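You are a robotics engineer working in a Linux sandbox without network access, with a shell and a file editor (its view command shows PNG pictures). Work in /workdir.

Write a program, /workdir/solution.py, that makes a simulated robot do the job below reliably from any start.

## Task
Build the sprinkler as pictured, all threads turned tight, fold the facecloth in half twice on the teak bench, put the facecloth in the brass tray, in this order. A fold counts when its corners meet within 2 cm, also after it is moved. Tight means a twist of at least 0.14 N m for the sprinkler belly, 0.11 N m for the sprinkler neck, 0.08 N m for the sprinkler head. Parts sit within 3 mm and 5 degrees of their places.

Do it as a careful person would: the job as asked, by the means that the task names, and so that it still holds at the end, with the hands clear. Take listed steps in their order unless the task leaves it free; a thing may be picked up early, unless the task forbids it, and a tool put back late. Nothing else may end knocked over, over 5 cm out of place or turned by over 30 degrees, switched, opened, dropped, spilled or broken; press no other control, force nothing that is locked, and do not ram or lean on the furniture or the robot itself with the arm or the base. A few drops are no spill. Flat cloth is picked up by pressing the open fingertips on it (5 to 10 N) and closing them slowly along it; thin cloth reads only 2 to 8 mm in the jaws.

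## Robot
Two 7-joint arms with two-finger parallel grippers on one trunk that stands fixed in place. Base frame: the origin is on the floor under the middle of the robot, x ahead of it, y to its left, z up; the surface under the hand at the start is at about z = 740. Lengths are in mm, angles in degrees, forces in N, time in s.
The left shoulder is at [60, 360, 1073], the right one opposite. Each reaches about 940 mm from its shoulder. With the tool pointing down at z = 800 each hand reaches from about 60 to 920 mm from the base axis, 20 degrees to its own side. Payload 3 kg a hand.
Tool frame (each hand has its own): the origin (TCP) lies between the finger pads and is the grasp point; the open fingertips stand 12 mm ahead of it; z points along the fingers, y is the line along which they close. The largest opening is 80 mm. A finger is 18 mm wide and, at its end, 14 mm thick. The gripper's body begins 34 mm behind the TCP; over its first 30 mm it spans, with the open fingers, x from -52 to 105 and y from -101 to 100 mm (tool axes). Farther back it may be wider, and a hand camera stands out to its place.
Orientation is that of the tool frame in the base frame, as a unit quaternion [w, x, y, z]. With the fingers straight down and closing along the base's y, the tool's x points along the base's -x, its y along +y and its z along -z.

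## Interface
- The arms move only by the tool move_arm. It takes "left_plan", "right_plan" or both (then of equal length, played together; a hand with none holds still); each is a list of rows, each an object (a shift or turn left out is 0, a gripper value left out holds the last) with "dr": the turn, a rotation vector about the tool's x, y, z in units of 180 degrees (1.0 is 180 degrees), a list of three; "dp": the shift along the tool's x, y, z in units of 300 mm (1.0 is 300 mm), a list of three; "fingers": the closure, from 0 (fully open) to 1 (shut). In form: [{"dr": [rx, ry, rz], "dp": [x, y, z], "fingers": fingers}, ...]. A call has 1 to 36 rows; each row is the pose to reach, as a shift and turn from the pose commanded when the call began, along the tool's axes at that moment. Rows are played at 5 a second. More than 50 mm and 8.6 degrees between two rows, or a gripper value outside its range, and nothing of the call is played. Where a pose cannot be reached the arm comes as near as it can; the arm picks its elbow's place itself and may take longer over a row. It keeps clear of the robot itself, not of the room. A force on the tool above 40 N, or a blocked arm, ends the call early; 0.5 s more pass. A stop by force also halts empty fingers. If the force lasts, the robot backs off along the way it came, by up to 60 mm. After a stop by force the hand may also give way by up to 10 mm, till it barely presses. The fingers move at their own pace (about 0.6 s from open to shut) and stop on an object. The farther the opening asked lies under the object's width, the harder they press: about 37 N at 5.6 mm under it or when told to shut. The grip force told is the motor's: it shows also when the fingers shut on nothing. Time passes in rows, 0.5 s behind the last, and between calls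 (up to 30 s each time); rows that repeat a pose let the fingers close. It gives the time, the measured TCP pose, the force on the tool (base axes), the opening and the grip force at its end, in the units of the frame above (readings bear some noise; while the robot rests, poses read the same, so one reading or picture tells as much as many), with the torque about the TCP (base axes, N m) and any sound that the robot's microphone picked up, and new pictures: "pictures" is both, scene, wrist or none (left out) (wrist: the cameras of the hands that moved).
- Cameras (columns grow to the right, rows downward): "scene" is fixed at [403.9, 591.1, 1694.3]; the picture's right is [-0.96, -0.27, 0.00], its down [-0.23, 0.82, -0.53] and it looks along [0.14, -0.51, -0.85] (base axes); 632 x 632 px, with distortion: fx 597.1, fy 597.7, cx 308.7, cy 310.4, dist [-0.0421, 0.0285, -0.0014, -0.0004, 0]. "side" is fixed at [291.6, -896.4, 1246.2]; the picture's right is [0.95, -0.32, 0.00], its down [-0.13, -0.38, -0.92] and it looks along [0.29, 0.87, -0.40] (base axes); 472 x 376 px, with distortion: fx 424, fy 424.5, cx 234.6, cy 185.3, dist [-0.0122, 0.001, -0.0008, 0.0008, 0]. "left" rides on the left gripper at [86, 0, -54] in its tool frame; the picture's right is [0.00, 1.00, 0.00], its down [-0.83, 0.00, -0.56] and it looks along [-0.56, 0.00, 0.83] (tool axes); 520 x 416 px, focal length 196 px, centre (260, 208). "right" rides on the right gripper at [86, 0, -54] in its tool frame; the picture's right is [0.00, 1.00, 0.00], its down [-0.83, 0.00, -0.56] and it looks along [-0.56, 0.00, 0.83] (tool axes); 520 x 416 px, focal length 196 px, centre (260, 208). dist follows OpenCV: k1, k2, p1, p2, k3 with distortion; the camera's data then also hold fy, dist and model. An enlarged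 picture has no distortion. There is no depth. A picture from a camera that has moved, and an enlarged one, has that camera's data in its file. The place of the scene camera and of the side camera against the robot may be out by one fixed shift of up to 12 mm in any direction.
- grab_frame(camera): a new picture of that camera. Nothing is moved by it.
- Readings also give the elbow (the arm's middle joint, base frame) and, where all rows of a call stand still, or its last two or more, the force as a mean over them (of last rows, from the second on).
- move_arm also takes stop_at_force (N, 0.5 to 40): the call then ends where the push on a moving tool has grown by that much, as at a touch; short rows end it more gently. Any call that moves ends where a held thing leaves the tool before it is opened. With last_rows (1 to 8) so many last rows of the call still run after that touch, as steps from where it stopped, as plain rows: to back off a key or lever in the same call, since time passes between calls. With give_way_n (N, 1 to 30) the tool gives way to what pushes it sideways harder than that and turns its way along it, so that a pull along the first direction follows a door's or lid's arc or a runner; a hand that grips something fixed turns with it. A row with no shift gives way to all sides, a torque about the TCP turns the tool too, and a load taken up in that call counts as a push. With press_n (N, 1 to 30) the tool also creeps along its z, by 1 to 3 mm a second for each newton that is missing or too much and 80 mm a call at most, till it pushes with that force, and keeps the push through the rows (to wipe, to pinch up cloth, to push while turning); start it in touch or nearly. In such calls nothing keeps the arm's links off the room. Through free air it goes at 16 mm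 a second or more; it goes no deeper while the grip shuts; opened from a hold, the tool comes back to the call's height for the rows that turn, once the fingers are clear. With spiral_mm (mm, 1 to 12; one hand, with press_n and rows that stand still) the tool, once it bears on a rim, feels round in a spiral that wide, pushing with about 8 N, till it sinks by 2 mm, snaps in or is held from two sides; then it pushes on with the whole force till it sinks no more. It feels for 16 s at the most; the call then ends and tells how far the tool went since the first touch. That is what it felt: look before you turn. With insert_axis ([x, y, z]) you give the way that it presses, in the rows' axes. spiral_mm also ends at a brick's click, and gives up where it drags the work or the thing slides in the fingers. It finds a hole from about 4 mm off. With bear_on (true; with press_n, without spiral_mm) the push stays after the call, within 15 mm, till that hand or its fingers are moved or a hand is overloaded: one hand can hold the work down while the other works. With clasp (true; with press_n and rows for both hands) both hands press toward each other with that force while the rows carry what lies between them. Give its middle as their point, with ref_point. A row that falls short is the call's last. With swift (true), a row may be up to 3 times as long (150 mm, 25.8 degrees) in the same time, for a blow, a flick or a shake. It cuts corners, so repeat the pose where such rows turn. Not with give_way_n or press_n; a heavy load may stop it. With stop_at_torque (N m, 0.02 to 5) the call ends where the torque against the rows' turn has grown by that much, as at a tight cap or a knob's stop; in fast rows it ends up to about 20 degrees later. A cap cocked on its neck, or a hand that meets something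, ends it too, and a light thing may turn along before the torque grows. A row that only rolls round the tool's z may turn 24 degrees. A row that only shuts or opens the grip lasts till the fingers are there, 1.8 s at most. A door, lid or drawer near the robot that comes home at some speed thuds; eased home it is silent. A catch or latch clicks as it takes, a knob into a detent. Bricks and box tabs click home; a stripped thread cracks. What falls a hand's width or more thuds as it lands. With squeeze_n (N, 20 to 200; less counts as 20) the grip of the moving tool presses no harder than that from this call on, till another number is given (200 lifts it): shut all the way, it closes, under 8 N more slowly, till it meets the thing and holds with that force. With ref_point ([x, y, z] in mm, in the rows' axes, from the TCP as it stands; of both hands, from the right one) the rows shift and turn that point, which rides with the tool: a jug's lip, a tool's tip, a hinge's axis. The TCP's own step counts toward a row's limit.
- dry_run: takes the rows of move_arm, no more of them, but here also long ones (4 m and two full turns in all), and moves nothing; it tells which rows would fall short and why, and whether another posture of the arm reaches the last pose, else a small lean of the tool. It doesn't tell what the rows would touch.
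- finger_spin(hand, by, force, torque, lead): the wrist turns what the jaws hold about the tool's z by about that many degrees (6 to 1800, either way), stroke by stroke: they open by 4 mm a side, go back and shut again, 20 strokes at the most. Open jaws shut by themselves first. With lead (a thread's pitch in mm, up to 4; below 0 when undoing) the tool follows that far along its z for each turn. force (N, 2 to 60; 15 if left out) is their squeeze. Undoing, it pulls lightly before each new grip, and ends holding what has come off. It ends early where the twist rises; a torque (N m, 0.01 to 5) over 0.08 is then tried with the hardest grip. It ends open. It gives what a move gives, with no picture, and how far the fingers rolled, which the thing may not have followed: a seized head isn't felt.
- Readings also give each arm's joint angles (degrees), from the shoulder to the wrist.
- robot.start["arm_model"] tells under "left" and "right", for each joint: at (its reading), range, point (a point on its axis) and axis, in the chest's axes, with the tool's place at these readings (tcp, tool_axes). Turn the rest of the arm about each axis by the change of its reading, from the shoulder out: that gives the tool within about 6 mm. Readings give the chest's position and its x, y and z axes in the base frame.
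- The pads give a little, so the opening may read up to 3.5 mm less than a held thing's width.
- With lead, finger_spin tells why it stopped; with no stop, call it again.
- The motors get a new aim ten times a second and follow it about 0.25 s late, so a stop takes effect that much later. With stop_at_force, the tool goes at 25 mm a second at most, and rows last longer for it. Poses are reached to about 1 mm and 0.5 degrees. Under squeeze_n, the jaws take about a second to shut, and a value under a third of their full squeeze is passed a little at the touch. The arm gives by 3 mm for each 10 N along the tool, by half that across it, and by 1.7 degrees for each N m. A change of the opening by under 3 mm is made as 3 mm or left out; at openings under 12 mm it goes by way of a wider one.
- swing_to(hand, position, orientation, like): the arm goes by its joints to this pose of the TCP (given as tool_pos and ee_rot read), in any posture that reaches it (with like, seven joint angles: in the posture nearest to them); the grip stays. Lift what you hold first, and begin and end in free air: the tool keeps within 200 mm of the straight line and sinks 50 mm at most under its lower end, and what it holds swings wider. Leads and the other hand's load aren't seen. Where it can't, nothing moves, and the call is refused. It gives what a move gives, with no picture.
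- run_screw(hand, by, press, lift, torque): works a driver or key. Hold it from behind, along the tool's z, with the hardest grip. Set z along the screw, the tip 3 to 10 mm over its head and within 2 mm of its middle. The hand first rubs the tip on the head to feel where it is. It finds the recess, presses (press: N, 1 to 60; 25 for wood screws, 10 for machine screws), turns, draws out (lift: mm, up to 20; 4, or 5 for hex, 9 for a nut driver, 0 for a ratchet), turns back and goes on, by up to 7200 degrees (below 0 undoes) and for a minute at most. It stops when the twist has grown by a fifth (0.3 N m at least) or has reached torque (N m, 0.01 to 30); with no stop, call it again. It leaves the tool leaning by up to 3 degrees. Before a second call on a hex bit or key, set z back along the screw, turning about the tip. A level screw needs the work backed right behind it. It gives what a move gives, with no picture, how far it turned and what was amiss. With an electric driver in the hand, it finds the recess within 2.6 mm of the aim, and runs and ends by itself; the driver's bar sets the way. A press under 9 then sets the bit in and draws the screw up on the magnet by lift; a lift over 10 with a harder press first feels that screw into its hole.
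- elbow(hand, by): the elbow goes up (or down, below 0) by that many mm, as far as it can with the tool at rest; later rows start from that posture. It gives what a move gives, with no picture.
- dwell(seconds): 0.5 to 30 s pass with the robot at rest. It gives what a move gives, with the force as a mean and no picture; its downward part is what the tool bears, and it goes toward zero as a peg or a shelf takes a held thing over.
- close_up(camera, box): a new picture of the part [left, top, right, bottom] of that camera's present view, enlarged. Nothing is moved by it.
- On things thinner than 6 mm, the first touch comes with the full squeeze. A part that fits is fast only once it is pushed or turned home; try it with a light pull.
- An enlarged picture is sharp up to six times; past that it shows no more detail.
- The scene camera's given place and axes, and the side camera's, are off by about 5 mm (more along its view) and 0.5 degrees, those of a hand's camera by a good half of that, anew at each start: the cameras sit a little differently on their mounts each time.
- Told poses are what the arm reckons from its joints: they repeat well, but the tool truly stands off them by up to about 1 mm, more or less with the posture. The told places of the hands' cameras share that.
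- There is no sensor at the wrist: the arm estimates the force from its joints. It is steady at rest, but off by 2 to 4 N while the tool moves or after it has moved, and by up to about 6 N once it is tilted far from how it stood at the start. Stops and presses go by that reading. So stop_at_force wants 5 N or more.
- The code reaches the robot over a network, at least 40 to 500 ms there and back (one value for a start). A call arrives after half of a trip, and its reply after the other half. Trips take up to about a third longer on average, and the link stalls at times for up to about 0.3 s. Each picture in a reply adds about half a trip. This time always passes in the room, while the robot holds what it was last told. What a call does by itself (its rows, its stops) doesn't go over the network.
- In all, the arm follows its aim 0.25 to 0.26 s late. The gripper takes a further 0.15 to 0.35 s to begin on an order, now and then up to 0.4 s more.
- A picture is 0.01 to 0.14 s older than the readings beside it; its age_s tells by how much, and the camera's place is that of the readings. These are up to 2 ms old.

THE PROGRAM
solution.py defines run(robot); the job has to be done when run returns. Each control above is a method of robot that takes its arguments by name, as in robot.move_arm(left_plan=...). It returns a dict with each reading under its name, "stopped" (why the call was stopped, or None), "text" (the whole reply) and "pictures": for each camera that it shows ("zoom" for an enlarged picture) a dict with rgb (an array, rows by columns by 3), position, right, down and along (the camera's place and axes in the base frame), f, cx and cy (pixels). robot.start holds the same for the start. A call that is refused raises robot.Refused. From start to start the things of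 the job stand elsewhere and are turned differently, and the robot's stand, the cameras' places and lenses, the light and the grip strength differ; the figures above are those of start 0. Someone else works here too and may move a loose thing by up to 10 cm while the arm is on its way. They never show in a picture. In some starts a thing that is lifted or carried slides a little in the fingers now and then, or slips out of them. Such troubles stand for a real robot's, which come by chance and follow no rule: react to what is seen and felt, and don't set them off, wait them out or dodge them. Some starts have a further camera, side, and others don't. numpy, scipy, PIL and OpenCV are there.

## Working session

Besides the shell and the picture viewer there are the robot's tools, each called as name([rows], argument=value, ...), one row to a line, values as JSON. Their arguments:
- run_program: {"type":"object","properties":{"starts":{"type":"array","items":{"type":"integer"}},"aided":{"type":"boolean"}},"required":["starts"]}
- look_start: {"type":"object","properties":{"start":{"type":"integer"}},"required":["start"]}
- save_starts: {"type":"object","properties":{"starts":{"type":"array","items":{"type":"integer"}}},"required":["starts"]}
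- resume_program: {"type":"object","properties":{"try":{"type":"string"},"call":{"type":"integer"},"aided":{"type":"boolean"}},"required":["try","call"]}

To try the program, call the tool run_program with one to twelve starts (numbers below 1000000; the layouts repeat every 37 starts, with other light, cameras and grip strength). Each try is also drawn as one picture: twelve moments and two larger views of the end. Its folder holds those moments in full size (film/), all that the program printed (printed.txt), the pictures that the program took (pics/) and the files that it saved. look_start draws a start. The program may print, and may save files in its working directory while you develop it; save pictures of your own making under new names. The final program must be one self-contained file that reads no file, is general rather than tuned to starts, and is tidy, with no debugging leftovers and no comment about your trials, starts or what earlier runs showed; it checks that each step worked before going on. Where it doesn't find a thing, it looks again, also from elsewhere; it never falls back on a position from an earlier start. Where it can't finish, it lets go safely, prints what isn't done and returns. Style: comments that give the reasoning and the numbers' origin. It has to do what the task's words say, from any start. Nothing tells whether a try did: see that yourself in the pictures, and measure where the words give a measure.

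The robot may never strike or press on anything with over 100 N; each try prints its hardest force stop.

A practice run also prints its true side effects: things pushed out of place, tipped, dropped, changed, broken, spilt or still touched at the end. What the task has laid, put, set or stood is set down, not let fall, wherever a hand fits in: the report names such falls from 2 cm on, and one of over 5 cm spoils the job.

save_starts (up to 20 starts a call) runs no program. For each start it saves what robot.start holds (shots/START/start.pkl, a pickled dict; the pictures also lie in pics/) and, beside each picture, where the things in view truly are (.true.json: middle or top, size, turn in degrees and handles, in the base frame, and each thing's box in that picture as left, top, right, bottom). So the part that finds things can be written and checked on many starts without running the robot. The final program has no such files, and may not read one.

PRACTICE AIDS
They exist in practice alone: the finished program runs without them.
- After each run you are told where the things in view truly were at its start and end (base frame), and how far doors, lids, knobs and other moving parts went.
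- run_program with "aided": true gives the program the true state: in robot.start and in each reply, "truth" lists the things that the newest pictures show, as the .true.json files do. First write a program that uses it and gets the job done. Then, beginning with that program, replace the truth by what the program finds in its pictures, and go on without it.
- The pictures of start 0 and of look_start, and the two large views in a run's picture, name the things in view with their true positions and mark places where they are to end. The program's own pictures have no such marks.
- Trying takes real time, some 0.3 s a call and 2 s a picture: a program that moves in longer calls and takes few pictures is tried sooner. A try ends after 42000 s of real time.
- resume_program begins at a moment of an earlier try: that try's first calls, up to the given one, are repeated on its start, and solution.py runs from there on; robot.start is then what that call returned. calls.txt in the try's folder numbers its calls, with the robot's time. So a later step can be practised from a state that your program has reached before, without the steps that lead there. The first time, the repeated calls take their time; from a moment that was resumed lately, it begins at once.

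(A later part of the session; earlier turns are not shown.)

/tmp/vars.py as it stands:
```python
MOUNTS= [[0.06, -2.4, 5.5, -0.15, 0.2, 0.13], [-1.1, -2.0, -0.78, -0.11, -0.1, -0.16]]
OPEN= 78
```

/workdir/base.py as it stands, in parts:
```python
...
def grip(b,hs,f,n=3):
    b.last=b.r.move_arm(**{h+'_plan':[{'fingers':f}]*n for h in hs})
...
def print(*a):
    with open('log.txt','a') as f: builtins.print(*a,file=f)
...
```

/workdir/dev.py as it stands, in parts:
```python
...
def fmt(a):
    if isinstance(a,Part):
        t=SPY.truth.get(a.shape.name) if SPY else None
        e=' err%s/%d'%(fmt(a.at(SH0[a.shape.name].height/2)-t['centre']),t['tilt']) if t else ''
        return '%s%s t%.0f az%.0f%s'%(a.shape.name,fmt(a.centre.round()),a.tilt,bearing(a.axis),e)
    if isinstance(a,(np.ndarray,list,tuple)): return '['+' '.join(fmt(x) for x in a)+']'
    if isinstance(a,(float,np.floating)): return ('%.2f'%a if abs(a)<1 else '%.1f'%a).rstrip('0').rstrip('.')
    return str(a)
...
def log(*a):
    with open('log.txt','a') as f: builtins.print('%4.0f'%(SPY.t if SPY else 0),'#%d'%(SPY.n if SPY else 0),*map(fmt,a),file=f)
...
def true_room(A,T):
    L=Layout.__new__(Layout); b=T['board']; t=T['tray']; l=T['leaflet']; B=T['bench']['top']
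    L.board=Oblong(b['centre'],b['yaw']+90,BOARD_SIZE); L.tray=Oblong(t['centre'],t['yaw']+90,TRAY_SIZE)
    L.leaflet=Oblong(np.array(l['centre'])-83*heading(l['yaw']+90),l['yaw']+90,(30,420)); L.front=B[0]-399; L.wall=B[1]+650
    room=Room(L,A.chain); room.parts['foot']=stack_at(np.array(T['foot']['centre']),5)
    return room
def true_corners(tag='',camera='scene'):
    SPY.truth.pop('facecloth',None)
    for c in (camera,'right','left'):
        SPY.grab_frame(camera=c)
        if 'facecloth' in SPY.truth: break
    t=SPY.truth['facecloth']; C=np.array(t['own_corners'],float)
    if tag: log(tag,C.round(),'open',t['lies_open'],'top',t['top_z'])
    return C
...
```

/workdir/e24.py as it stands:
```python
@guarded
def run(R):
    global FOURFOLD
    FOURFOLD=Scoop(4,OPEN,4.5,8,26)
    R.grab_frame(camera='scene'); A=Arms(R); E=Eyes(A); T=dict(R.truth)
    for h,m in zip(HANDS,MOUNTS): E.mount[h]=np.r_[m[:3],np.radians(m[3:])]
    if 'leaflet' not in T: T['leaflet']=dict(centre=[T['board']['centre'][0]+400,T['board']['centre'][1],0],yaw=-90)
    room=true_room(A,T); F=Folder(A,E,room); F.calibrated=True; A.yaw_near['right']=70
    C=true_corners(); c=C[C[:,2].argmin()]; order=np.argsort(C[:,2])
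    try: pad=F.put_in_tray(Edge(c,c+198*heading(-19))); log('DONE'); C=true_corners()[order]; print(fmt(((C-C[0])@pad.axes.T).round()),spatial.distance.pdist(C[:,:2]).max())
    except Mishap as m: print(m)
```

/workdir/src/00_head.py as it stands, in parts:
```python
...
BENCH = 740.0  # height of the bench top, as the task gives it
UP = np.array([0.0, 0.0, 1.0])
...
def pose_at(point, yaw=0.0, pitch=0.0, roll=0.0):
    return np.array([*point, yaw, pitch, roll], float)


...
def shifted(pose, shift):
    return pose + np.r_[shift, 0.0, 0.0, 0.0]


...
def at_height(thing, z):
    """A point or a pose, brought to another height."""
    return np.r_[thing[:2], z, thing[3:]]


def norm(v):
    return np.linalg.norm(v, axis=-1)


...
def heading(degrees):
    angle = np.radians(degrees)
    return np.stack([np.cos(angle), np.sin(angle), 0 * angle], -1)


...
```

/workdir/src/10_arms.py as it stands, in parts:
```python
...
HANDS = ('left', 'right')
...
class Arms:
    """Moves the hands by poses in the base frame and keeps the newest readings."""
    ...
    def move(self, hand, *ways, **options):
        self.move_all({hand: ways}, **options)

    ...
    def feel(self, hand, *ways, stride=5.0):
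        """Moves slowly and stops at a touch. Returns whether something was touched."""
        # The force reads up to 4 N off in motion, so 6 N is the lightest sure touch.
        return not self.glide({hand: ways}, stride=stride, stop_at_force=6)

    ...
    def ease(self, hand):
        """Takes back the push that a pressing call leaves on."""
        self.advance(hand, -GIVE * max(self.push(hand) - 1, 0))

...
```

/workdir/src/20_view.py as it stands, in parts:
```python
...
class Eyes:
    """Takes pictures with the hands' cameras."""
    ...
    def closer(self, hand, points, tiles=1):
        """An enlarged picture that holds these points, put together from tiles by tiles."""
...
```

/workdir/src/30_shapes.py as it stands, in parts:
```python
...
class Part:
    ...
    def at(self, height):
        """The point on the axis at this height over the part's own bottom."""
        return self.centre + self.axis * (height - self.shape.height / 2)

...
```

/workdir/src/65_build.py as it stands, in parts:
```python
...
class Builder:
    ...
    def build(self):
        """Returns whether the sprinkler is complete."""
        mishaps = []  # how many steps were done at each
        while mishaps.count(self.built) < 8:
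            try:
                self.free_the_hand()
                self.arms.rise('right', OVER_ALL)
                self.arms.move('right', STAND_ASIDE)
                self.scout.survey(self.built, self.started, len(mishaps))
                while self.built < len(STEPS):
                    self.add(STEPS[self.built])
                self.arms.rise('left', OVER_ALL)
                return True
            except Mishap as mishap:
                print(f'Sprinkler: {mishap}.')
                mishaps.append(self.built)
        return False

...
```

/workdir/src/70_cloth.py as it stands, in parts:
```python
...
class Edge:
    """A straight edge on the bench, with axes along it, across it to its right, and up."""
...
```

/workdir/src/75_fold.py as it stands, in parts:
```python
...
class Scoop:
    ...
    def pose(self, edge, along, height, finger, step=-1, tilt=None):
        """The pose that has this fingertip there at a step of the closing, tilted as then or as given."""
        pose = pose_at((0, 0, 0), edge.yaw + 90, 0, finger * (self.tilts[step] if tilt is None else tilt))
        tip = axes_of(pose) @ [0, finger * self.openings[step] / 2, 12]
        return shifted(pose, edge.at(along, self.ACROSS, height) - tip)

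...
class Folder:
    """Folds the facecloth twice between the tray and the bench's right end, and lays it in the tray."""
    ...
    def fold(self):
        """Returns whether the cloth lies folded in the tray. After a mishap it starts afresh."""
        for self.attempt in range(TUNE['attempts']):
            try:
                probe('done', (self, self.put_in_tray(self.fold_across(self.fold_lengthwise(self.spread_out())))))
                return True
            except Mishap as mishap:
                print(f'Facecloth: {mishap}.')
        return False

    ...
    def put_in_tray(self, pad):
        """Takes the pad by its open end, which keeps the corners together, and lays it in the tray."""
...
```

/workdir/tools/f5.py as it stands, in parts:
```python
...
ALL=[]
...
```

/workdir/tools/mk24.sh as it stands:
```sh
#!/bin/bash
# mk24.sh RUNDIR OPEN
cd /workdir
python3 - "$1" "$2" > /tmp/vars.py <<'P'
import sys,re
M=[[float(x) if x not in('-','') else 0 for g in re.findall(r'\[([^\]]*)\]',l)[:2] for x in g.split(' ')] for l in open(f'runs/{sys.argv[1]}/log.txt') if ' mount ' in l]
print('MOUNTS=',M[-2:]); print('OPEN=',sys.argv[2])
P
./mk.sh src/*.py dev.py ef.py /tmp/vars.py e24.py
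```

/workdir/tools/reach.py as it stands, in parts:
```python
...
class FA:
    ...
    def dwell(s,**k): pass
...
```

```bash
cd /workdir && python3 tools/p.py 3 520 420 062_start31:26 060_start18:836 060_start24:691,919 060_start25:728,939; cat > tools/f10.py <<'P'
from f5 import *
for c in ALL:
    P=c['P']
    if len(P)<3: continue
    Q=P[-1]; d=lambda Q,i,j: np.linalg.norm(Q[i]-Q[j])
    print(c['g'],'%-8s'%c['tag'],'z1',P[0][:,2].astype(int),'z2',P[1][:,2].astype(int),'z3',Q[:,2].astype(int),'3D fold2',[round(d(P[1],*p)) for p in((0,1),(2,3),(1,2),(0,3))],'tray',[round(d(Q,*p)) for p in((0,1),(2,3),(1,2),(0,3))])
P
cd tools; python3 f10.py 060
```

```text
0B 12#899   z1 [ 3  8 12  7] z2 [ 3  8 17 25] z3 [ 3  8 17 25] 3D fold2 [7, 13, 11, 22] tray [7, 13, 11, 22]
0A 12#1171  z1 [ 3  8 16  5] z2 [ 3  8 22 24] z3 [ 7  9 18 26] 3D fold2 [8, 10, 16, 21] tray [8, 13, 9, 20]
8A 18#630   z1 [3 9 8 3] z2 [ 3  9 15 25] z3 [ 3  9 15 25] 3D fold2 [6, 14, 18, 23] tray [6, 14, 17, 23]
8B 18#782   z1 [ 3 13  8  5] z2 [ 3  8 14 22] z3 [ 7  7 12 24] 3D fold2 [6, 15, 10, 21] tray [9, 14, 9, 18]
0B 24#645   z1 [ 3 25 10  6] z2 [ 3 12 17 25] z3 [ 7 11 16 28] 3D fold2 [9, 16, 13, 23] tray [14, 21, 5, 21]
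8A 24#871   z1 [ 3 10  9  3] z2 [ 3  8 13 21] z3 [ 7 11 15 26] 3D fold2 [5, 12, 11, 19] tray [10, 16, 7, 20]
0A 25#674   z1 [3 8 6 3] z2 [ 3  8 15 24] z3 [ 7  7 21 33] 3D fold2 [9, 22, 12, 22] tray [16, 19, 16, 28]
8B 25#892   z1 [ 3  7 11  7] z2 [ 3  9  8 27] z3 [ 7 13 22 44] 3D fold2 [9, 21, 15, 25] tray [13, 23, 14, 38]
0A 31#549   z1 [3 9 9 3] z2 [ 3  8 13 26] z3 [ 7 11 17 25] 3D fold2 [5, 17, 10, 24] tray [13, 15, 9, 26]
8A 31#764   z1 [3 6 6 3] z2 [ 3  8 15 23] z3 [ 7 11 17 30] 3D fold2 [9, 18, 19, 21] tray [11, 22, 9, 23]
8A 34#565   z1 [ 3 10 19  3] z2 [ 3  8 12 25] z3 [ 7 11 13 30] 3D fold2 [5, 19, 17, 25] tray [11, 23, 10, 23]
0A 34#722   z1 [3 8 9 4] z2 [ 3  8 17 26] z3 [ 7 10 15 24] 3D fold2 [8, 14, 12, 24] tray [8, 12, 9, 19]
8B 39#650   z1 [ 3  8 13  8] z2 [ 3  9  9 28] z3 [ 7 13 21 40] 3D fold2 [8, 23, 14, 26] tray [7, 20, 11, 33]
0A 39#861   z1 [3 7 9 5] z2 [ 3  8 14 22] z3 [ 7  9 14 25] 3D fold2 [9, 15, 13, 20] tray [12, 20, 6, 18]
0A 4#561    z1 [3 7 7 3] z2 [ 3  7 16 24] z3 [ 7 11 17 27] 3D fold2 [8, 15, 13, 21] tray [13, 13, 16, 20]
0B 42#549   z1 [ 3  8 12  8] z2 [ 3  9 14 28] z3 [ 7 12 29 43] 3D fold2 [9, 18, 11, 25] tray [13, 15, 17, 38]
8A 42#763   z1 [ 3 11  9  3] z2 [ 3  9 13 22] z3 [ 7 12 15 27] 3D fold2 [6, 16, 20, 20] tray [8, 19, 10, 22]
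8B 48#907   z1 [3 8 9 3] z2 [ 3  9 13 29] z3 [ 7 15 25 44] 3D fold2 [7, 20, 15, 27] tray [17, 21, 15, 38]
8B 60#880   z1 [ 3  8  7 10] z2 [ 3  8 16 27] z3 [ 7  7 17 24] 3D fold2 [8, 16, 13, 25] tray [13, 15, 11, 23]
8B 9#692    z1 [3 7 9 3] z2 [ 3  8 12 29] z3 [ 7 13 17 27] 3D fold2 [8, 20, 14, 26] tray [6, 14, 10, 20]
```

View /workdir/v/a.png

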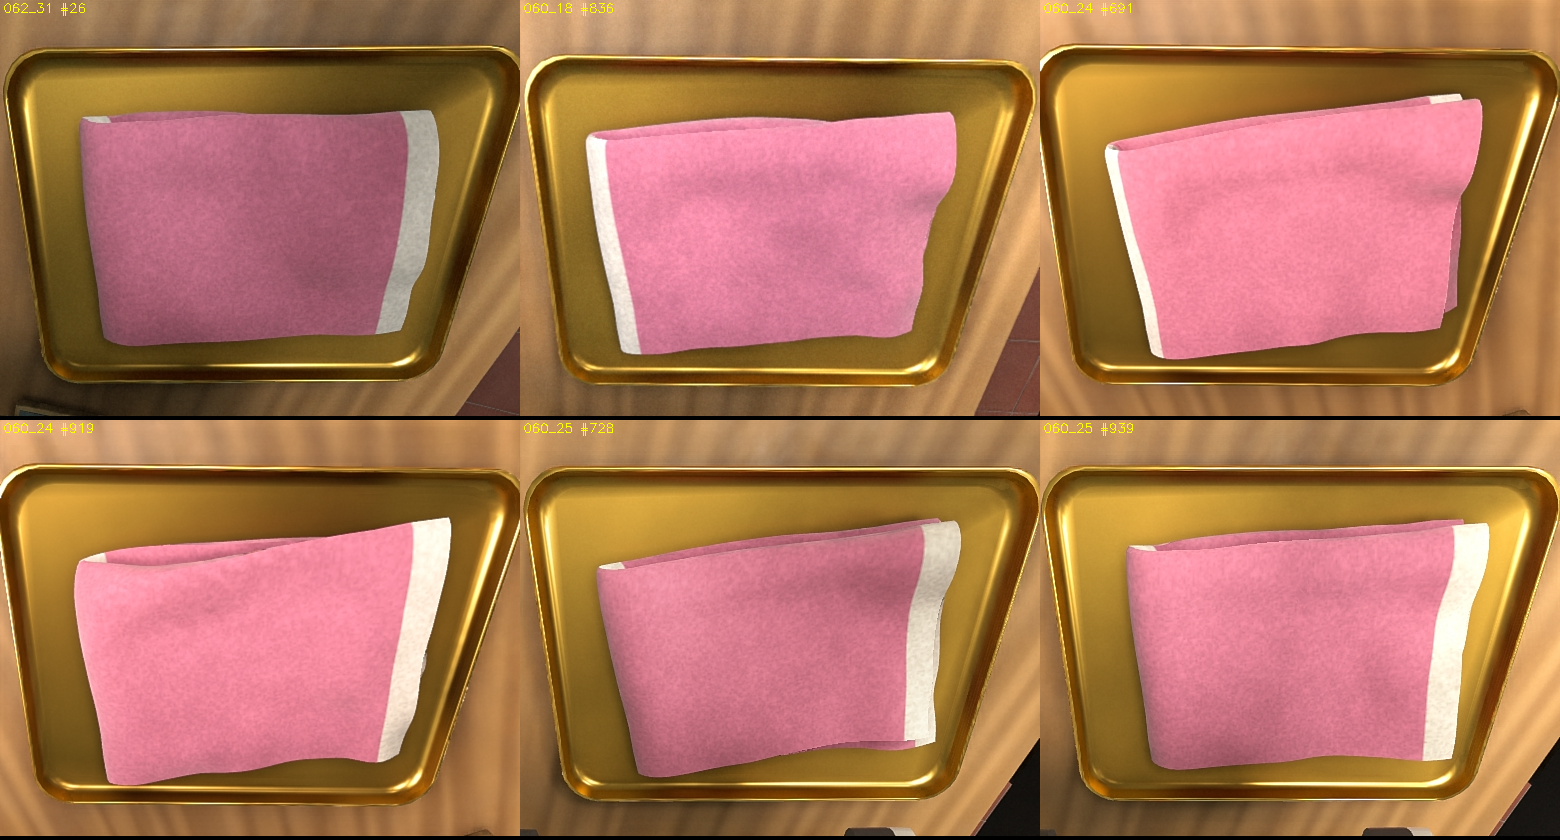

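```bash
cd /workdir && python3 tools/p.py 3 520 420 062_start31:27 060_start18:837 060_start24:692,920 060_start25:729,940; cat e14.py | head -60
```

```text
@guarded
def run(R):
    F,c=resumed(R); pad=Edge(c,c+198*heading(-20)); straighten(F.arms,F.room,'right',25); place=tray_place(F)
    v=dict(across=24,swing=25,above=5,opening=66)
    F.carry2(pad,place,4,{**BASE,**v})
    F.carry2(place,place,4,{**BASE,**v,'from':4})
```

View /workdir/v/a.png

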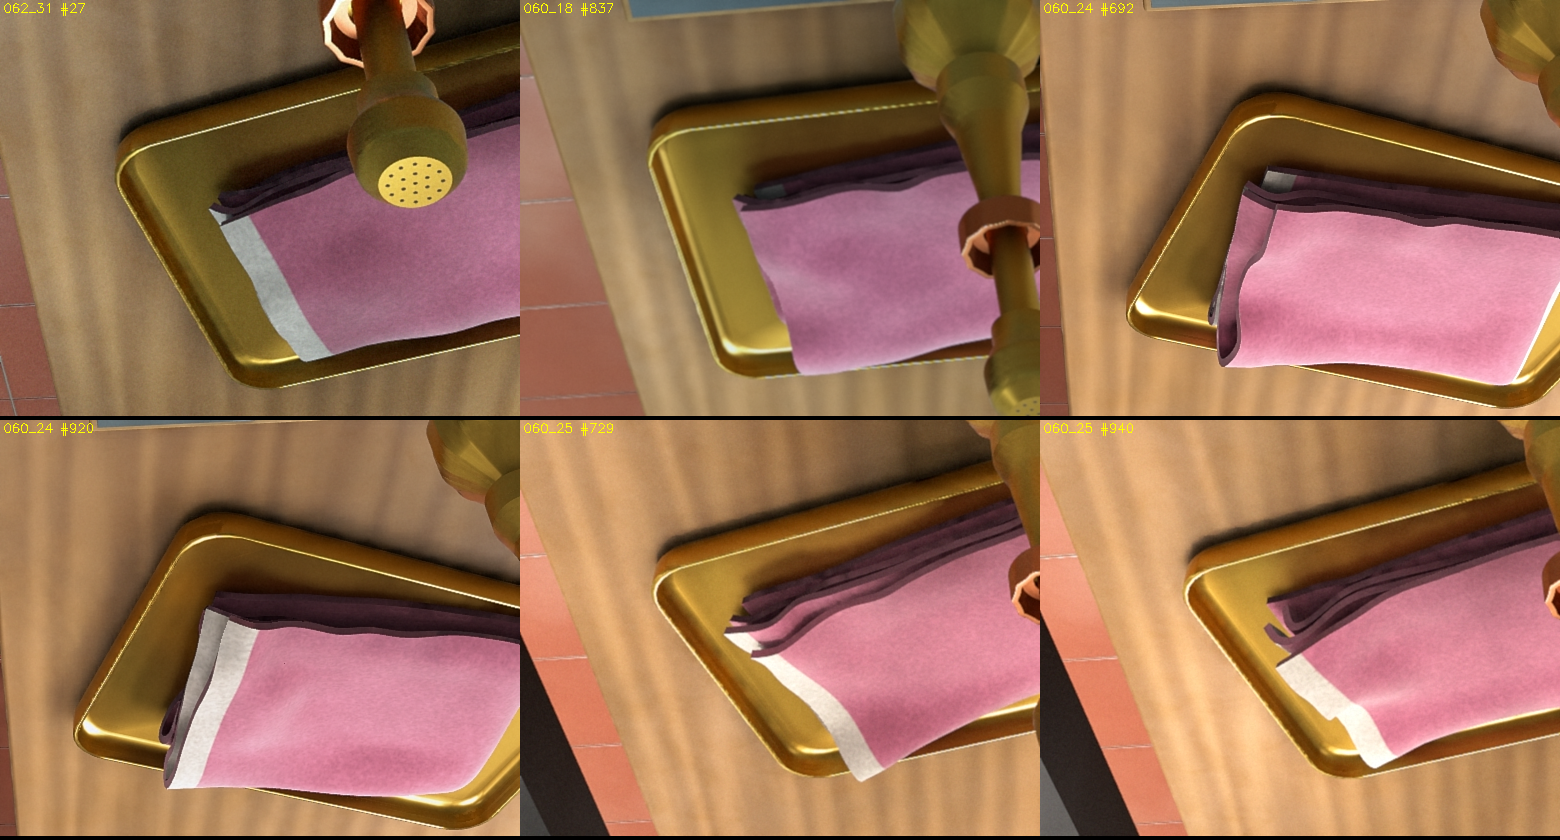

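```bash
cd /workdir && cat > e28.py <<'P'
def resumed(R):
    R.grab_frame(camera='scene'); A=Arms(R); E=Eyes(A); T=dict(R.truth)
    for h,m in zip(HANDS,MOUNTS): E.mount[h]=np.r_[m[:3],np.radians(m[3:])]
    if 'leaflet' not in T: T['leaflet']=dict(centre=[T['board']['centre'][0]+400,T['board']['centre'][1],0],yaw=-90)
    room=true_room(A,T); F=Folder(A,E,room); F.calibrated=True; A.yaw_near['right']=70
    C=true_corners(); c=C[C[:,2].argmin()]; F.order=np.argsort(C[:,2]); return F,Edge(c,c+198*heading(-19))
def state(F,pad,tag,pic=True):
    if pic: F.eyes.closer('left',pad.at([-20,90],[[-20],[40]],[[[0]],[[40]]]).reshape(-1,3))
    C=true_corners('','right')[F.order]; D=(C-pad.start)@pad.axes.T
    print(tag,fmt(D.round()),'3D',fmt([norm(C[i]-C[j]).round() for i,j in((0,1),(2,3),(1,2),(0,3))]))
def pat(F,pad,a,b,push,roll=0,pitch=0,yaw=90):
    A=F.arms; p=pose_at(pad.at(a,b,60),pad.yaw+yaw,pitch,roll)
    A.move('right',p,opening=0); A.feel('right',at_height(p,BENCH+30),stride=4); A.grip(['right'],0,press_n=push); A.grip(['right'],0,press_n=push); z=A.pose('right')[2]-BENCH
    state(F,pad,'  under',False)
    A.ease('right'); A.move('right',shifted(A.pose('right'),UP*45),stride=10); state(F,pad,'pat %d %d %dN z%.1f'%(a,b,push,z))
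@guarded
def run(R):
    F,pad=resumed(R); pad=F.put_in_tray(pad); state(F,pad,'laid')
    R.dwell(seconds=10); state(F,pad,'dwelt')
    pat(F,pad,13,13,6); pat(F,pad,3,3,15); pat(F,pad,35,13,15); pat(F,pad,13,35,15); pat(F,pad,0,0,25)
P
sed -i 's/ e24.py$/ ${3:-e24.py}/' tools/mk24.sh; tools/mk24.sh 056_start31 78 e28.py
```

```text
(no output)
```

resume_program(try="056_start31", call=509, aided=true)

```text
start 31: the program ran to its end; ended at 1021 s after 79 calls; force stops 0; side effects: none; picture: runs/063_start31/film.png
truly, at the start (base frame, mm): sprinkler foot middle [493.0, 297.0, 769.0], turned 72.0 degrees; sieve thimble middle [463.0, 401.0, 762.0], turned -18.0 degrees; petal collar middle [380.0, 209.0, 755.0], turned 128.0 degrees; sprinkler belly middle [614.0, 334.0, 776.0], turned -25.0 degrees; sprinkler neck middle [527.0, 372.0, 804.0], turned -89.0 degrees; sprinkler head middle [388.0, 386.0, 763.0], turned -163.0 degrees; facecloth middle [652.0, -316.0, 760.0], its own corners [[578.0, -232.0, 768.0], [665.0, -201.0, 743.0], [690.0, -255.0, 746.0], [556.0, -398.0, 750.0]], 29% lying open; teak bench top [733.0, 178.0, 740.0], turned -90.0 degrees; towel tray top [550.0, 25.0, 744.0], turned -74.0 degrees; sprinkler board middle [523.0, 304.0, 745.0], turned -89.0 degrees; brass tray middle [550.0, 25.0, 749.0], turned -74.0 degrees; sprinkler leaflet middle [848.0, 244.0, 873.0], turned -93.0 degrees
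truly, at the end (base frame, mm): sprinkler foot middle [493.0, 292.0, 769.0], turned -84.0 degrees; petal collar middle [493.0, 292.0, 910.0], turned -41.0 degrees; sprinkler belly middle [493.0, 292.0, 816.0], turned 170.0 degrees; sprinkler neck middle [493.0, 292.0, 896.0], turned -14.0 degrees; sprinkler head middle [493.0, 292.0, 955.0], turned -87.0 degrees; facecloth middle [545.0, 25.0, 758.0], its own corners [[429.0, 51.0, 757.0], [436.0, 59.0, 765.0], [439.0, 51.0, 747.0], [435.0, 52.0, 752.0]], 26% lying open; teak bench top [733.0, 178.0, 740.0], turned -90.0 degrees; towel tray top [550.0, 25.0, 744.0], turned -74.0 degrees; brass tray middle [550.0, 25.0, 749.0], turned -74.0 degrees; sprinkler board middle [523.0, 304.0, 745.0], turned -89.0 degrees; sprinkler leaflet middle [848.0, 244.0, 873.0], turned -93.0 degrees
laid [[6 12 7] [6 9 12] [3 9 16] [7 7 31]] 3D [6 16 5 25]
dwelt [[6 12 7] [6 9 12] [3 9 16] [7 7 31]] 3D [6 16 5 25]
  under [[6 10 5] [5 9 8] [0 7 11] [8 6 14]] 3D [4 8 6 10]
pat 13 13 6N z28.7 [[5 10 7] [3 8 12] [-2 7 17] [7 5 26]] 3D [6 13 7 20]
  under [[7 8 5] [4 6 6] [-1 6 8] [8 5 11]] 3D [3 9 5 7]
pat 3 3 15N z24.6 [[6 9 7] [3 7 12] [-3 6 16] [6 3 26]] 3D [6 14 7 20]
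  under [[6 8 5] [4 6 9] [-2 5 15] [8 3 20]] 3D [5 11 8 16]
pat 35 13 15N z27.4 [[5 8 7] [3 6 12] [-3 5 16] [5 0 25]] 3D [6 13 7 19]
  under [[6 7 6] [3 5 9] [-2 4 13] [6 2 20]] 3D [5 11 6 15]
pat 13 35 15N z28.0 [[5 7 7] [2 5 12] [-4 4 17] [6 -1 25]] 3D [6 13 8 19]
  under [[6 5 5] [4 2 6] [-2 1 7] [7 -3 9]] 3D [4 10 6 9]
pat 0 0 25N z23.0 [[5 5 7] [2 2 12] [-4 1 17] [5 -4 25]] 3D [6 13 8 20]
```

```bash
cd /workdir; python3 - <<'P'
import glob,cv2,numpy as np,os
fs=sorted(glob.glob('runs/063_start31/pics/*zoom.png'))[-7:]
ims=[cv2.resize(cv2.imread(f),(520,416)) for f in (fs[0],fs[2],fs[-1])]
cv2.imwrite('v/a.png',np.hstack(ims))
P
```

```text
(no output)
```

View /workdir/v/a.png

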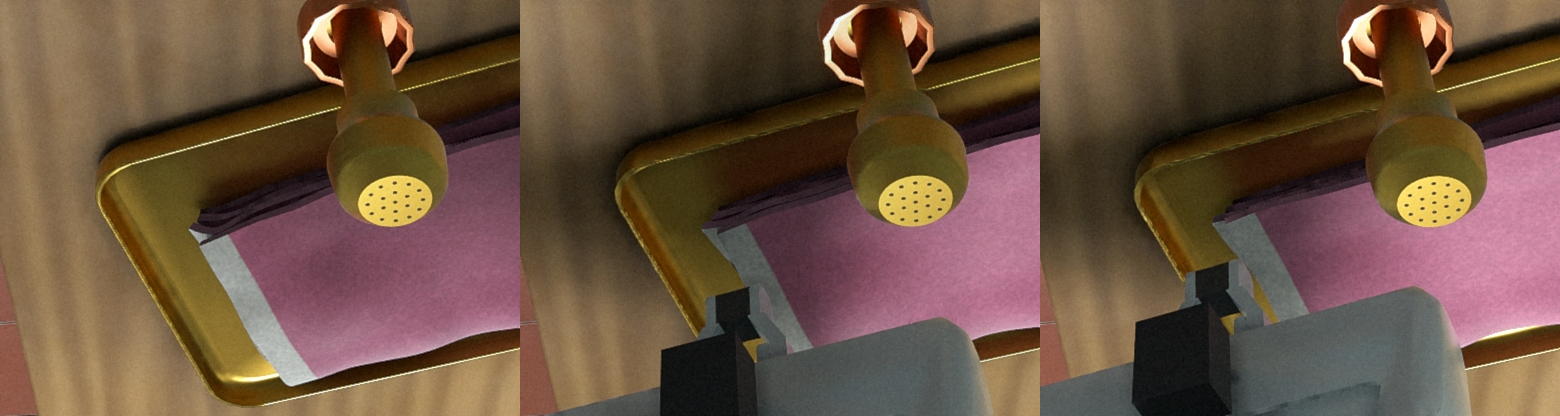

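```bash
cd /workdir; for d in runs/050_start*; do grep -E "T piece|pat z" $d/log.txt | grep -B1 -A1 "pat z" | grep -v "pat z" | cut -c12-110; done
```

```text
  T piece [[-9 14 7] [-19 23 7] [-16 19 16] [-11 31 30]] max 17 open 0.26 top 40
  T piece [[4 -5 7] [-8 3 7] [-4 -0 16] [-0 12 25]] max 17 open 0.26 top 39
  T piece [[5 16 29] [0 3 15] [-6 15 7] [12 6 7]] max 21 open 0.27 top 46
  T piece [[2 8 28] [-2 -6 15] [-9 8 7] [10 -2 7]] max 21 open 0.27 top 46
  T piece [[3 11 7] [-11 17 9] [-4 7 19] [-1 18 27]] max 15 open 0.27 top 41
  T piece [[4 2 7] [-10 8 9] [-4 -2 18] [-1 9 26]] max 15 open 0.27 top 41
  T piece [[-10 23 16] [1 15 28] [-4 30 7] [-9 31 10]] max 19 open 0.26 top 43
  T piece [[-9 10 17] [2 3 25] [-2 17 7] [-10 18 11]] max 19 open 0.26 top 42
   T piece [[-3 13 13] [-6 6 7] [10 7 40] [5 2 21]] max 16 open 0.27 top 49
   T piece [[-11 13 13] [-8 7 7] [4 7 27] [-2 2 18]] max 17 open 0.27 top 46
  T piece [[32 15 67] [-24 37 26] [-17 24 7] [6 3 30]] max 60 open 0.27 top 67
  T piece [[38 18 55] [-8 49 22] [-5 37 7] [20 12 15]] max 56 open 0.27 top 55
  T piece [[5 13 33] [-3 13 17] [-5 18 9] [6 8 11]] max 15 open 0.26 top 41
  T piece [[3 5 30] [-3 5 16] [-7 10 10] [6 -0 11]] max 16 open 0.26 top 41
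  T piece [[6 17 32] [0 3 18] [-7 11 9] [5 5 7]] max 15 open 0.27 top 41
  T piece [[5 11 30] [1 -1 16] [-6 5 10] [6 0 7]] max 13 open 0.27 top 41
  T piece [[-8 19 18] [-3 14 28] [-7 22 7] [-17 28 7]] max 20 open 0.27 top 45
  T piece [[-2 7 18] [4 2 26] [0 11 7] [-12 15 8]] max 21 open 0.27 top 44
```

```bash
cd /workdir && python3 - <<'P'
import glob,re,numpy as np
from scipy.spatial.distance import pdist
for run in range(30,50):
    out=[]
    for d in sorted(glob.glob(f'runs/0{run}_start*/log.txt')):
        last=None
        for l in open(d):
            m=re.search(r'T (\w+) (\[\[.*?\]\])',l)
            if not m: continue
            try: C=np.array([float(x) if x not in('-','') else 0 for x in re.sub(r'[\[\]]','',m[2]).split(' ')]).reshape(4,3)
            except: continue
            if pdist(C[:,:2]).max()<40 and C[:,2].min()<9 and C[:,2].max()<45:
                z=np.sort(C[:,2]); t='%d(%d)'%(z[3]-z[0],pdist(C[:,:2]).max())
                if t!=last: out.append(t)
                last=t
    print(run,*out)
P
```

```text
30
31
32
33
34 17(35) 21(33) 13(22) 41(29) 23(30) 16(18) 9(28)
35 25(23) 34(25) 21(19) 29(24) 37(13) 24(23) 17(16) 23(15) 25(20) 28(38) 36(38) 36(36) 23(14) 30(21) 32(36) 23(10) 22(10) 30(25) 22(26) 17(12) 17(16) 29(14) 28(29) 26(25) 24(16) 16(21) 17(16) 17(21) 23(19) 19(23) 16(26)
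36 26(19) 26(17) 21(22) 20(23) 20(25) 20(33) 20(32) 27(13) 27(17) 23(25) 18(32) 19(32) 25(26) 25(25) 16(20) 18(15) 12(34) 13(36) 15(35) 8(33) 3(34) 12(34) 11(34) 22(12) 23(13) 18(31) 17(31) 23(11) 22(15) 20(23) 21(20) 24(12) 24(15) 22(25) 22(32) 22(33) 25(11) 24(15) 23(29) 23(30) 24(27) 18(25) 18(24) 20(16) 22(16) 17(24) 19(23) 10(33) 10(34) 24(16) 24(15) 23(33) 24(21) 23(17) 19(31) 17(32) 22(22) 21(21) 21(23) 24(18) 24(16) 31(36)
37 24(12) 27(19) 41(30) 23(15) 18(25) 25(12) 26(12) 25(12) 24(13) 20(21) 22(27) 26(11) 18(10) 18(13) 25(14) 24(29) 24(8) 25(16)
38
39
40
41 32(32) 21(21) 27(25) 27(24) 29(22) 20(37) 24(19) 18(31) 22(23) 14(23) 12(27) 25(15) 20(21) 23(17) 17(29) 26(17) 21(25) 22(16) 26(10) 19(24) 19(10) 18(18) 23(10) 17(15)
42
43
44
45
46
47
48 25(17) 25(24) 25(23) 30(38) 30(37) 36(32) 25(19) 16(36) 19(29) 22(25) 22(26) 24(23) 21(25) 26(12) 23(13) 21(23) 21(24) 18(27) 28(17) 21(28) 33(32) 26(19) 24(20) 23(20) 22(17)
49 24(15) 17(22) 27(12) 19(18) 27(29) 34(19) 27(15) 23(27) 31(22) 25(31) 28(31) 38(31) 25(15) 19(15) 35(36) 27(17) 23(14) 40(30) 26(34) 22(16) 35(12) 28(12) 29(8) 22(23) 22(17) 26(14) 22(20) 22(30) 41(27) 23(20) 27(28) 35(30) 21(9) 20(15) 40(26) 27(17) 35(21) 28(19) 29(12) 26(16) 25(22) 26(17) 24(22)
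```

```bash
cd /workdir && grep -n -E "inserted head|in hand|PRINT|stack|seat" runs/060_start25/log.txt | tail -56 | cut -c1-170; for d in runs/060_start*; do echo $(basename $d) $(grep -c "inserted" $d/log.txt) $(grep PRINT $d/log.txt | sed 's/.*PRINT //; s/Facecloth: /F:/; s/Sprinkler: /S:/' | cut -c1-40 | tr '\n' '|'); done
```

```text
40: 274 #167   in hand [-0.09 0.15 -0.98] 0.49 0.5
42: 295 #180   stack foot[484 197 806] t0 az-173 err[-0.76 0.33 0.39]/0 112 [0.57 0.59 0.6]
52: 370 #218   stack foot[484 198 806] t0 az169 err[-0.75 0.64 0.33]/0 112 [0.51 0.53]
53: 370 #219   in hand [-0.28 0.39 -2.8] 0.65 0.53
63: 469 #290   stack foot[482 194 850] t0 az-119 err[-0.08 1.1 0.24]/0 200 [0.56 0.54 0.56]
69: 505 #310   stack foot[482 194 850] t0 az-73 err[-0.08 0.74 0.09]/0 200 [0.56 0.56]
70: 505 #311   in hand [-0.19 0.43 -0.55] 0.37 0.48
73: 528 #325   stack foot[482 194 850] t0 az156 err[0.02 0.91 0.26]/0 200 [0.58 0.57 0.57]
82: 573 #342 PRINT Sprinkler: the head is not properly in the hand.
90: 655 #391   stack foot[482 194 850] t0 az116 err[-0.07 0.89 0.16]/0 200 [0.55 0.53]
91: 655 #392   in hand [0.34 0.56 1.1] 1.4 0.32
92: 658 #395   inserted head [0 0] [0.17 0.02 7.9 -0.18 -0.11 0.34] [-0.5 0.7 1.9]
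93: 659 #397   in hand [0.45 0.58 1.5] 1.5 0.32
94: 662 #400   inserted head [1.4 0] [0.67 0.02 7.9 0.39 -0.14 0.18] [-0.9 -0.3 2.5]
95: 663 #402   in hand [0.13 0.53 1.1] 1.3 0.34
96: 666 #405   inserted head [0.7 1.2] [0.57 -0.09 8 -0.18 -0.14 0.18] [-0.1 0.5 1.2]
97: 667 #407   in hand [0.11 0.49 0.94] 1.2 0.34
98: 670 #410   inserted head [-0.7 1.2] [0.47 -0.29 7.9 -0.18 -0.07 0.09] [-0.4 0 2.4]
99: 671 #412   in hand [0.24 0.53 1.4] 1.3 0.32
100: 673 #414   inserted head [-1.4 0] [-0.03 -0.78 6.5 -0.18 0.48 -0.07] [-0.4 -0.6 2.8]
101: 674 #416   in hand [0.24 0.55 1.3] 0.69 0.32
102: 677 #419   inserted head [-0.7 -1.2] [-0.53 -0.17 3.3 0.23 -0.14 0.18] [0.1 -0.7 3.8]
103: 678 #421   in hand [0.27 0.68 1.1] 1.5 0.35
104: 682 #424   inserted head [0.7 -1.2] [-0.83 -0.47 3.5 -0.27 -0.07 0.09] [0.1 -0.5 1.7]
105: 682 #426   in hand [0.17 0.62 1.1] 1.3 0.35
106: 686 #429   inserted head [2.8 0] [1.1 -0.48 8 -0.27 -0.02 -0.16] [0.7 0.7 1.9]
107: 686 #431   in hand [0.3 0.63 1.1] 1.4 0.33
108: 690 #434   inserted head [2.4 1.4] [0.54 -0.78 8.3 -0.18 0 0] [-0.2 0.3 0.6]
109: 690 #436   in hand [0.27 0.62 1.2] 1.4 0.33
110: 693 #439   inserted head [1.4 2.4] [0.67 -0.71 8 -0.18 0 0] [-0.1 0.9 1.6]
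111: 694 #441   in hand [0.29 0.58 1.1] 1.3 0.34
112: 696 #443   inserted head [0 2.8] [0.47 -0.08 8.1 0.23 -0.02 -0.16] [-0.5 -0.4 1.8]
113: 697 #445   in hand [0.26 0.62 1.1] 1.3 0.34
114: 700 #448   inserted head [-1.4 2.4] [0.87 -0.41 7.9 0.23 -0.02 -0.16] [0 0.4 2.3]
115: 701 #450   in hand [0.12 0.59 0.82] 1.2 0.34
116: 704 #452   inserted head [-2.4 1.4] [-0.01 0.72 7.9 -0.02 -0.11 0.34] [-0.1 -0.3 2.3]
117: 704 #454   in hand [0.23 0.62 1.3] 1.5 0.34
118: 707 #457   inserted head [-2.8 0] [0.07 -0.58 8.1 -0.02 -0.02 -0.16] [-0.8 1.2 1.7]
119: 708 #459   in hand [0.19 0.56 0.79] 1.2 0.34
120: 711 #462   inserted head [-2.4 -1.4] [1.3 0.12 8.1 -0.02 -0.02 -0.16] [0 0 1.4]
121: 712 #464   in hand [0.05 0.61 1.3] 1.2 0.34
122: 715 #467   inserted head [-1.4 -2.4] [1.1 -0.06 8.2 -0.02 -0.21 0.28] [-0.7 1.3 1.1]
123: 716 #469   in hand [0.36 0.63 1.2] 1.7 0.34
124: 719 #472   inserted head [-0 -2.8] [0.37 0.02 8.3 -0.02 0.07 -0.09] [-0.8 -0.4 1.2]
125: 720 #474   in hand [0.1 0.61 0.77] 1.2 0.34
126: 723 #477   inserted head [1.4 -2.4] [0.27 0.04 8 -0.02 -0.02 -0.16] [-0.2 0.5 1.5]
127: 724 #479   in hand [-0.02 0.58 1.3] 1.1 0.33
128: 727 #482   inserted head [2.4 -1.4] [0.04 -0.38 8.1 -0.02 -0.21 0.28] [-0.8 -0.3 1.6]
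129: 727 #484   in hand [0.19 0.61 1.4] 1.5 0.34
130: 727 #484 PRINT Sprinkler: the head did not go in.
138: 823 #536   stack foot[486 192 850] t0 az-112 err[-0.6 0.31 0.22]/0 200 [0.56 0.54]
139: 823 #537   in hand [-0.06 0.41 0.38] 0.36 0.43
140: 827 #540   inserted head [0 0] [-0.5 -0.41 1.6 0.06 -0.21 0.28] [-1.6 -0.7 1.7]
148: 908 #601   stack foot[488 192 859] t0 az177 err[-0.14 0.62 0.21]/0 218 [0.57 0.55 0.57]
215:1354 #789 PRINT Facecloth: its halves fell the wrong way round
270:1715 #946 PRINT Done.
060_start12 5 S:the head is not properly in the hand.|F:it did not hang by a corner.|F:it hung in a tangle.|F:it hung in a tangle.|F:its halves fell the wrong way round.|F:the scoop missed a layer.|F:its halves fell the wrong way round.|F:its edge did not come to lie straight.|Done.|
060_start18 5 F:the scoop missed a layer.|F:stopped in row 6 (right hand): the hel|Done.|
060_start24 5 F:a pose was out of reach.|F:its halves fell the wrong way round|Done.|
060_start25 24 S:the head is not properly in the hand.|S:the head did not go in.|F:its halves fell the wrong way round|Done.|
060_start31 9 S:the head is not properly in the hand.|F:its halves fell the wrong way round|Done.|
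060_start34 5 Done.|
060_start39 5 F:its edge did not come to lie straight.|F:it did not hang by a corner.|F:its halves fell the wrong way round|Done.|
060_start4 5 F:a pose was out of reach|F:no third corner was seen|F:no third corner was seen|Done.|
060_start42 5 F:its halves fell the wrong way round|Done.|
060_start48 8 F:a part of it had turned over.|F:it did not hang by a corner.|F:its halves fell the wrong way round.|Done.|
060_start60 5 F:it did not hang by a corner.|F:it did not hang by a corner.|F:it did not hang by a corner.|F:its halves fell the wrong way round.|Done.|
060_start9 5 S:stopped in row 2 (left hand): the held|S:the collar has moved.|F:it did not hang by a corner|F:its halves fell the wrong way round|F:its upper layer lay askew|Done.|
```

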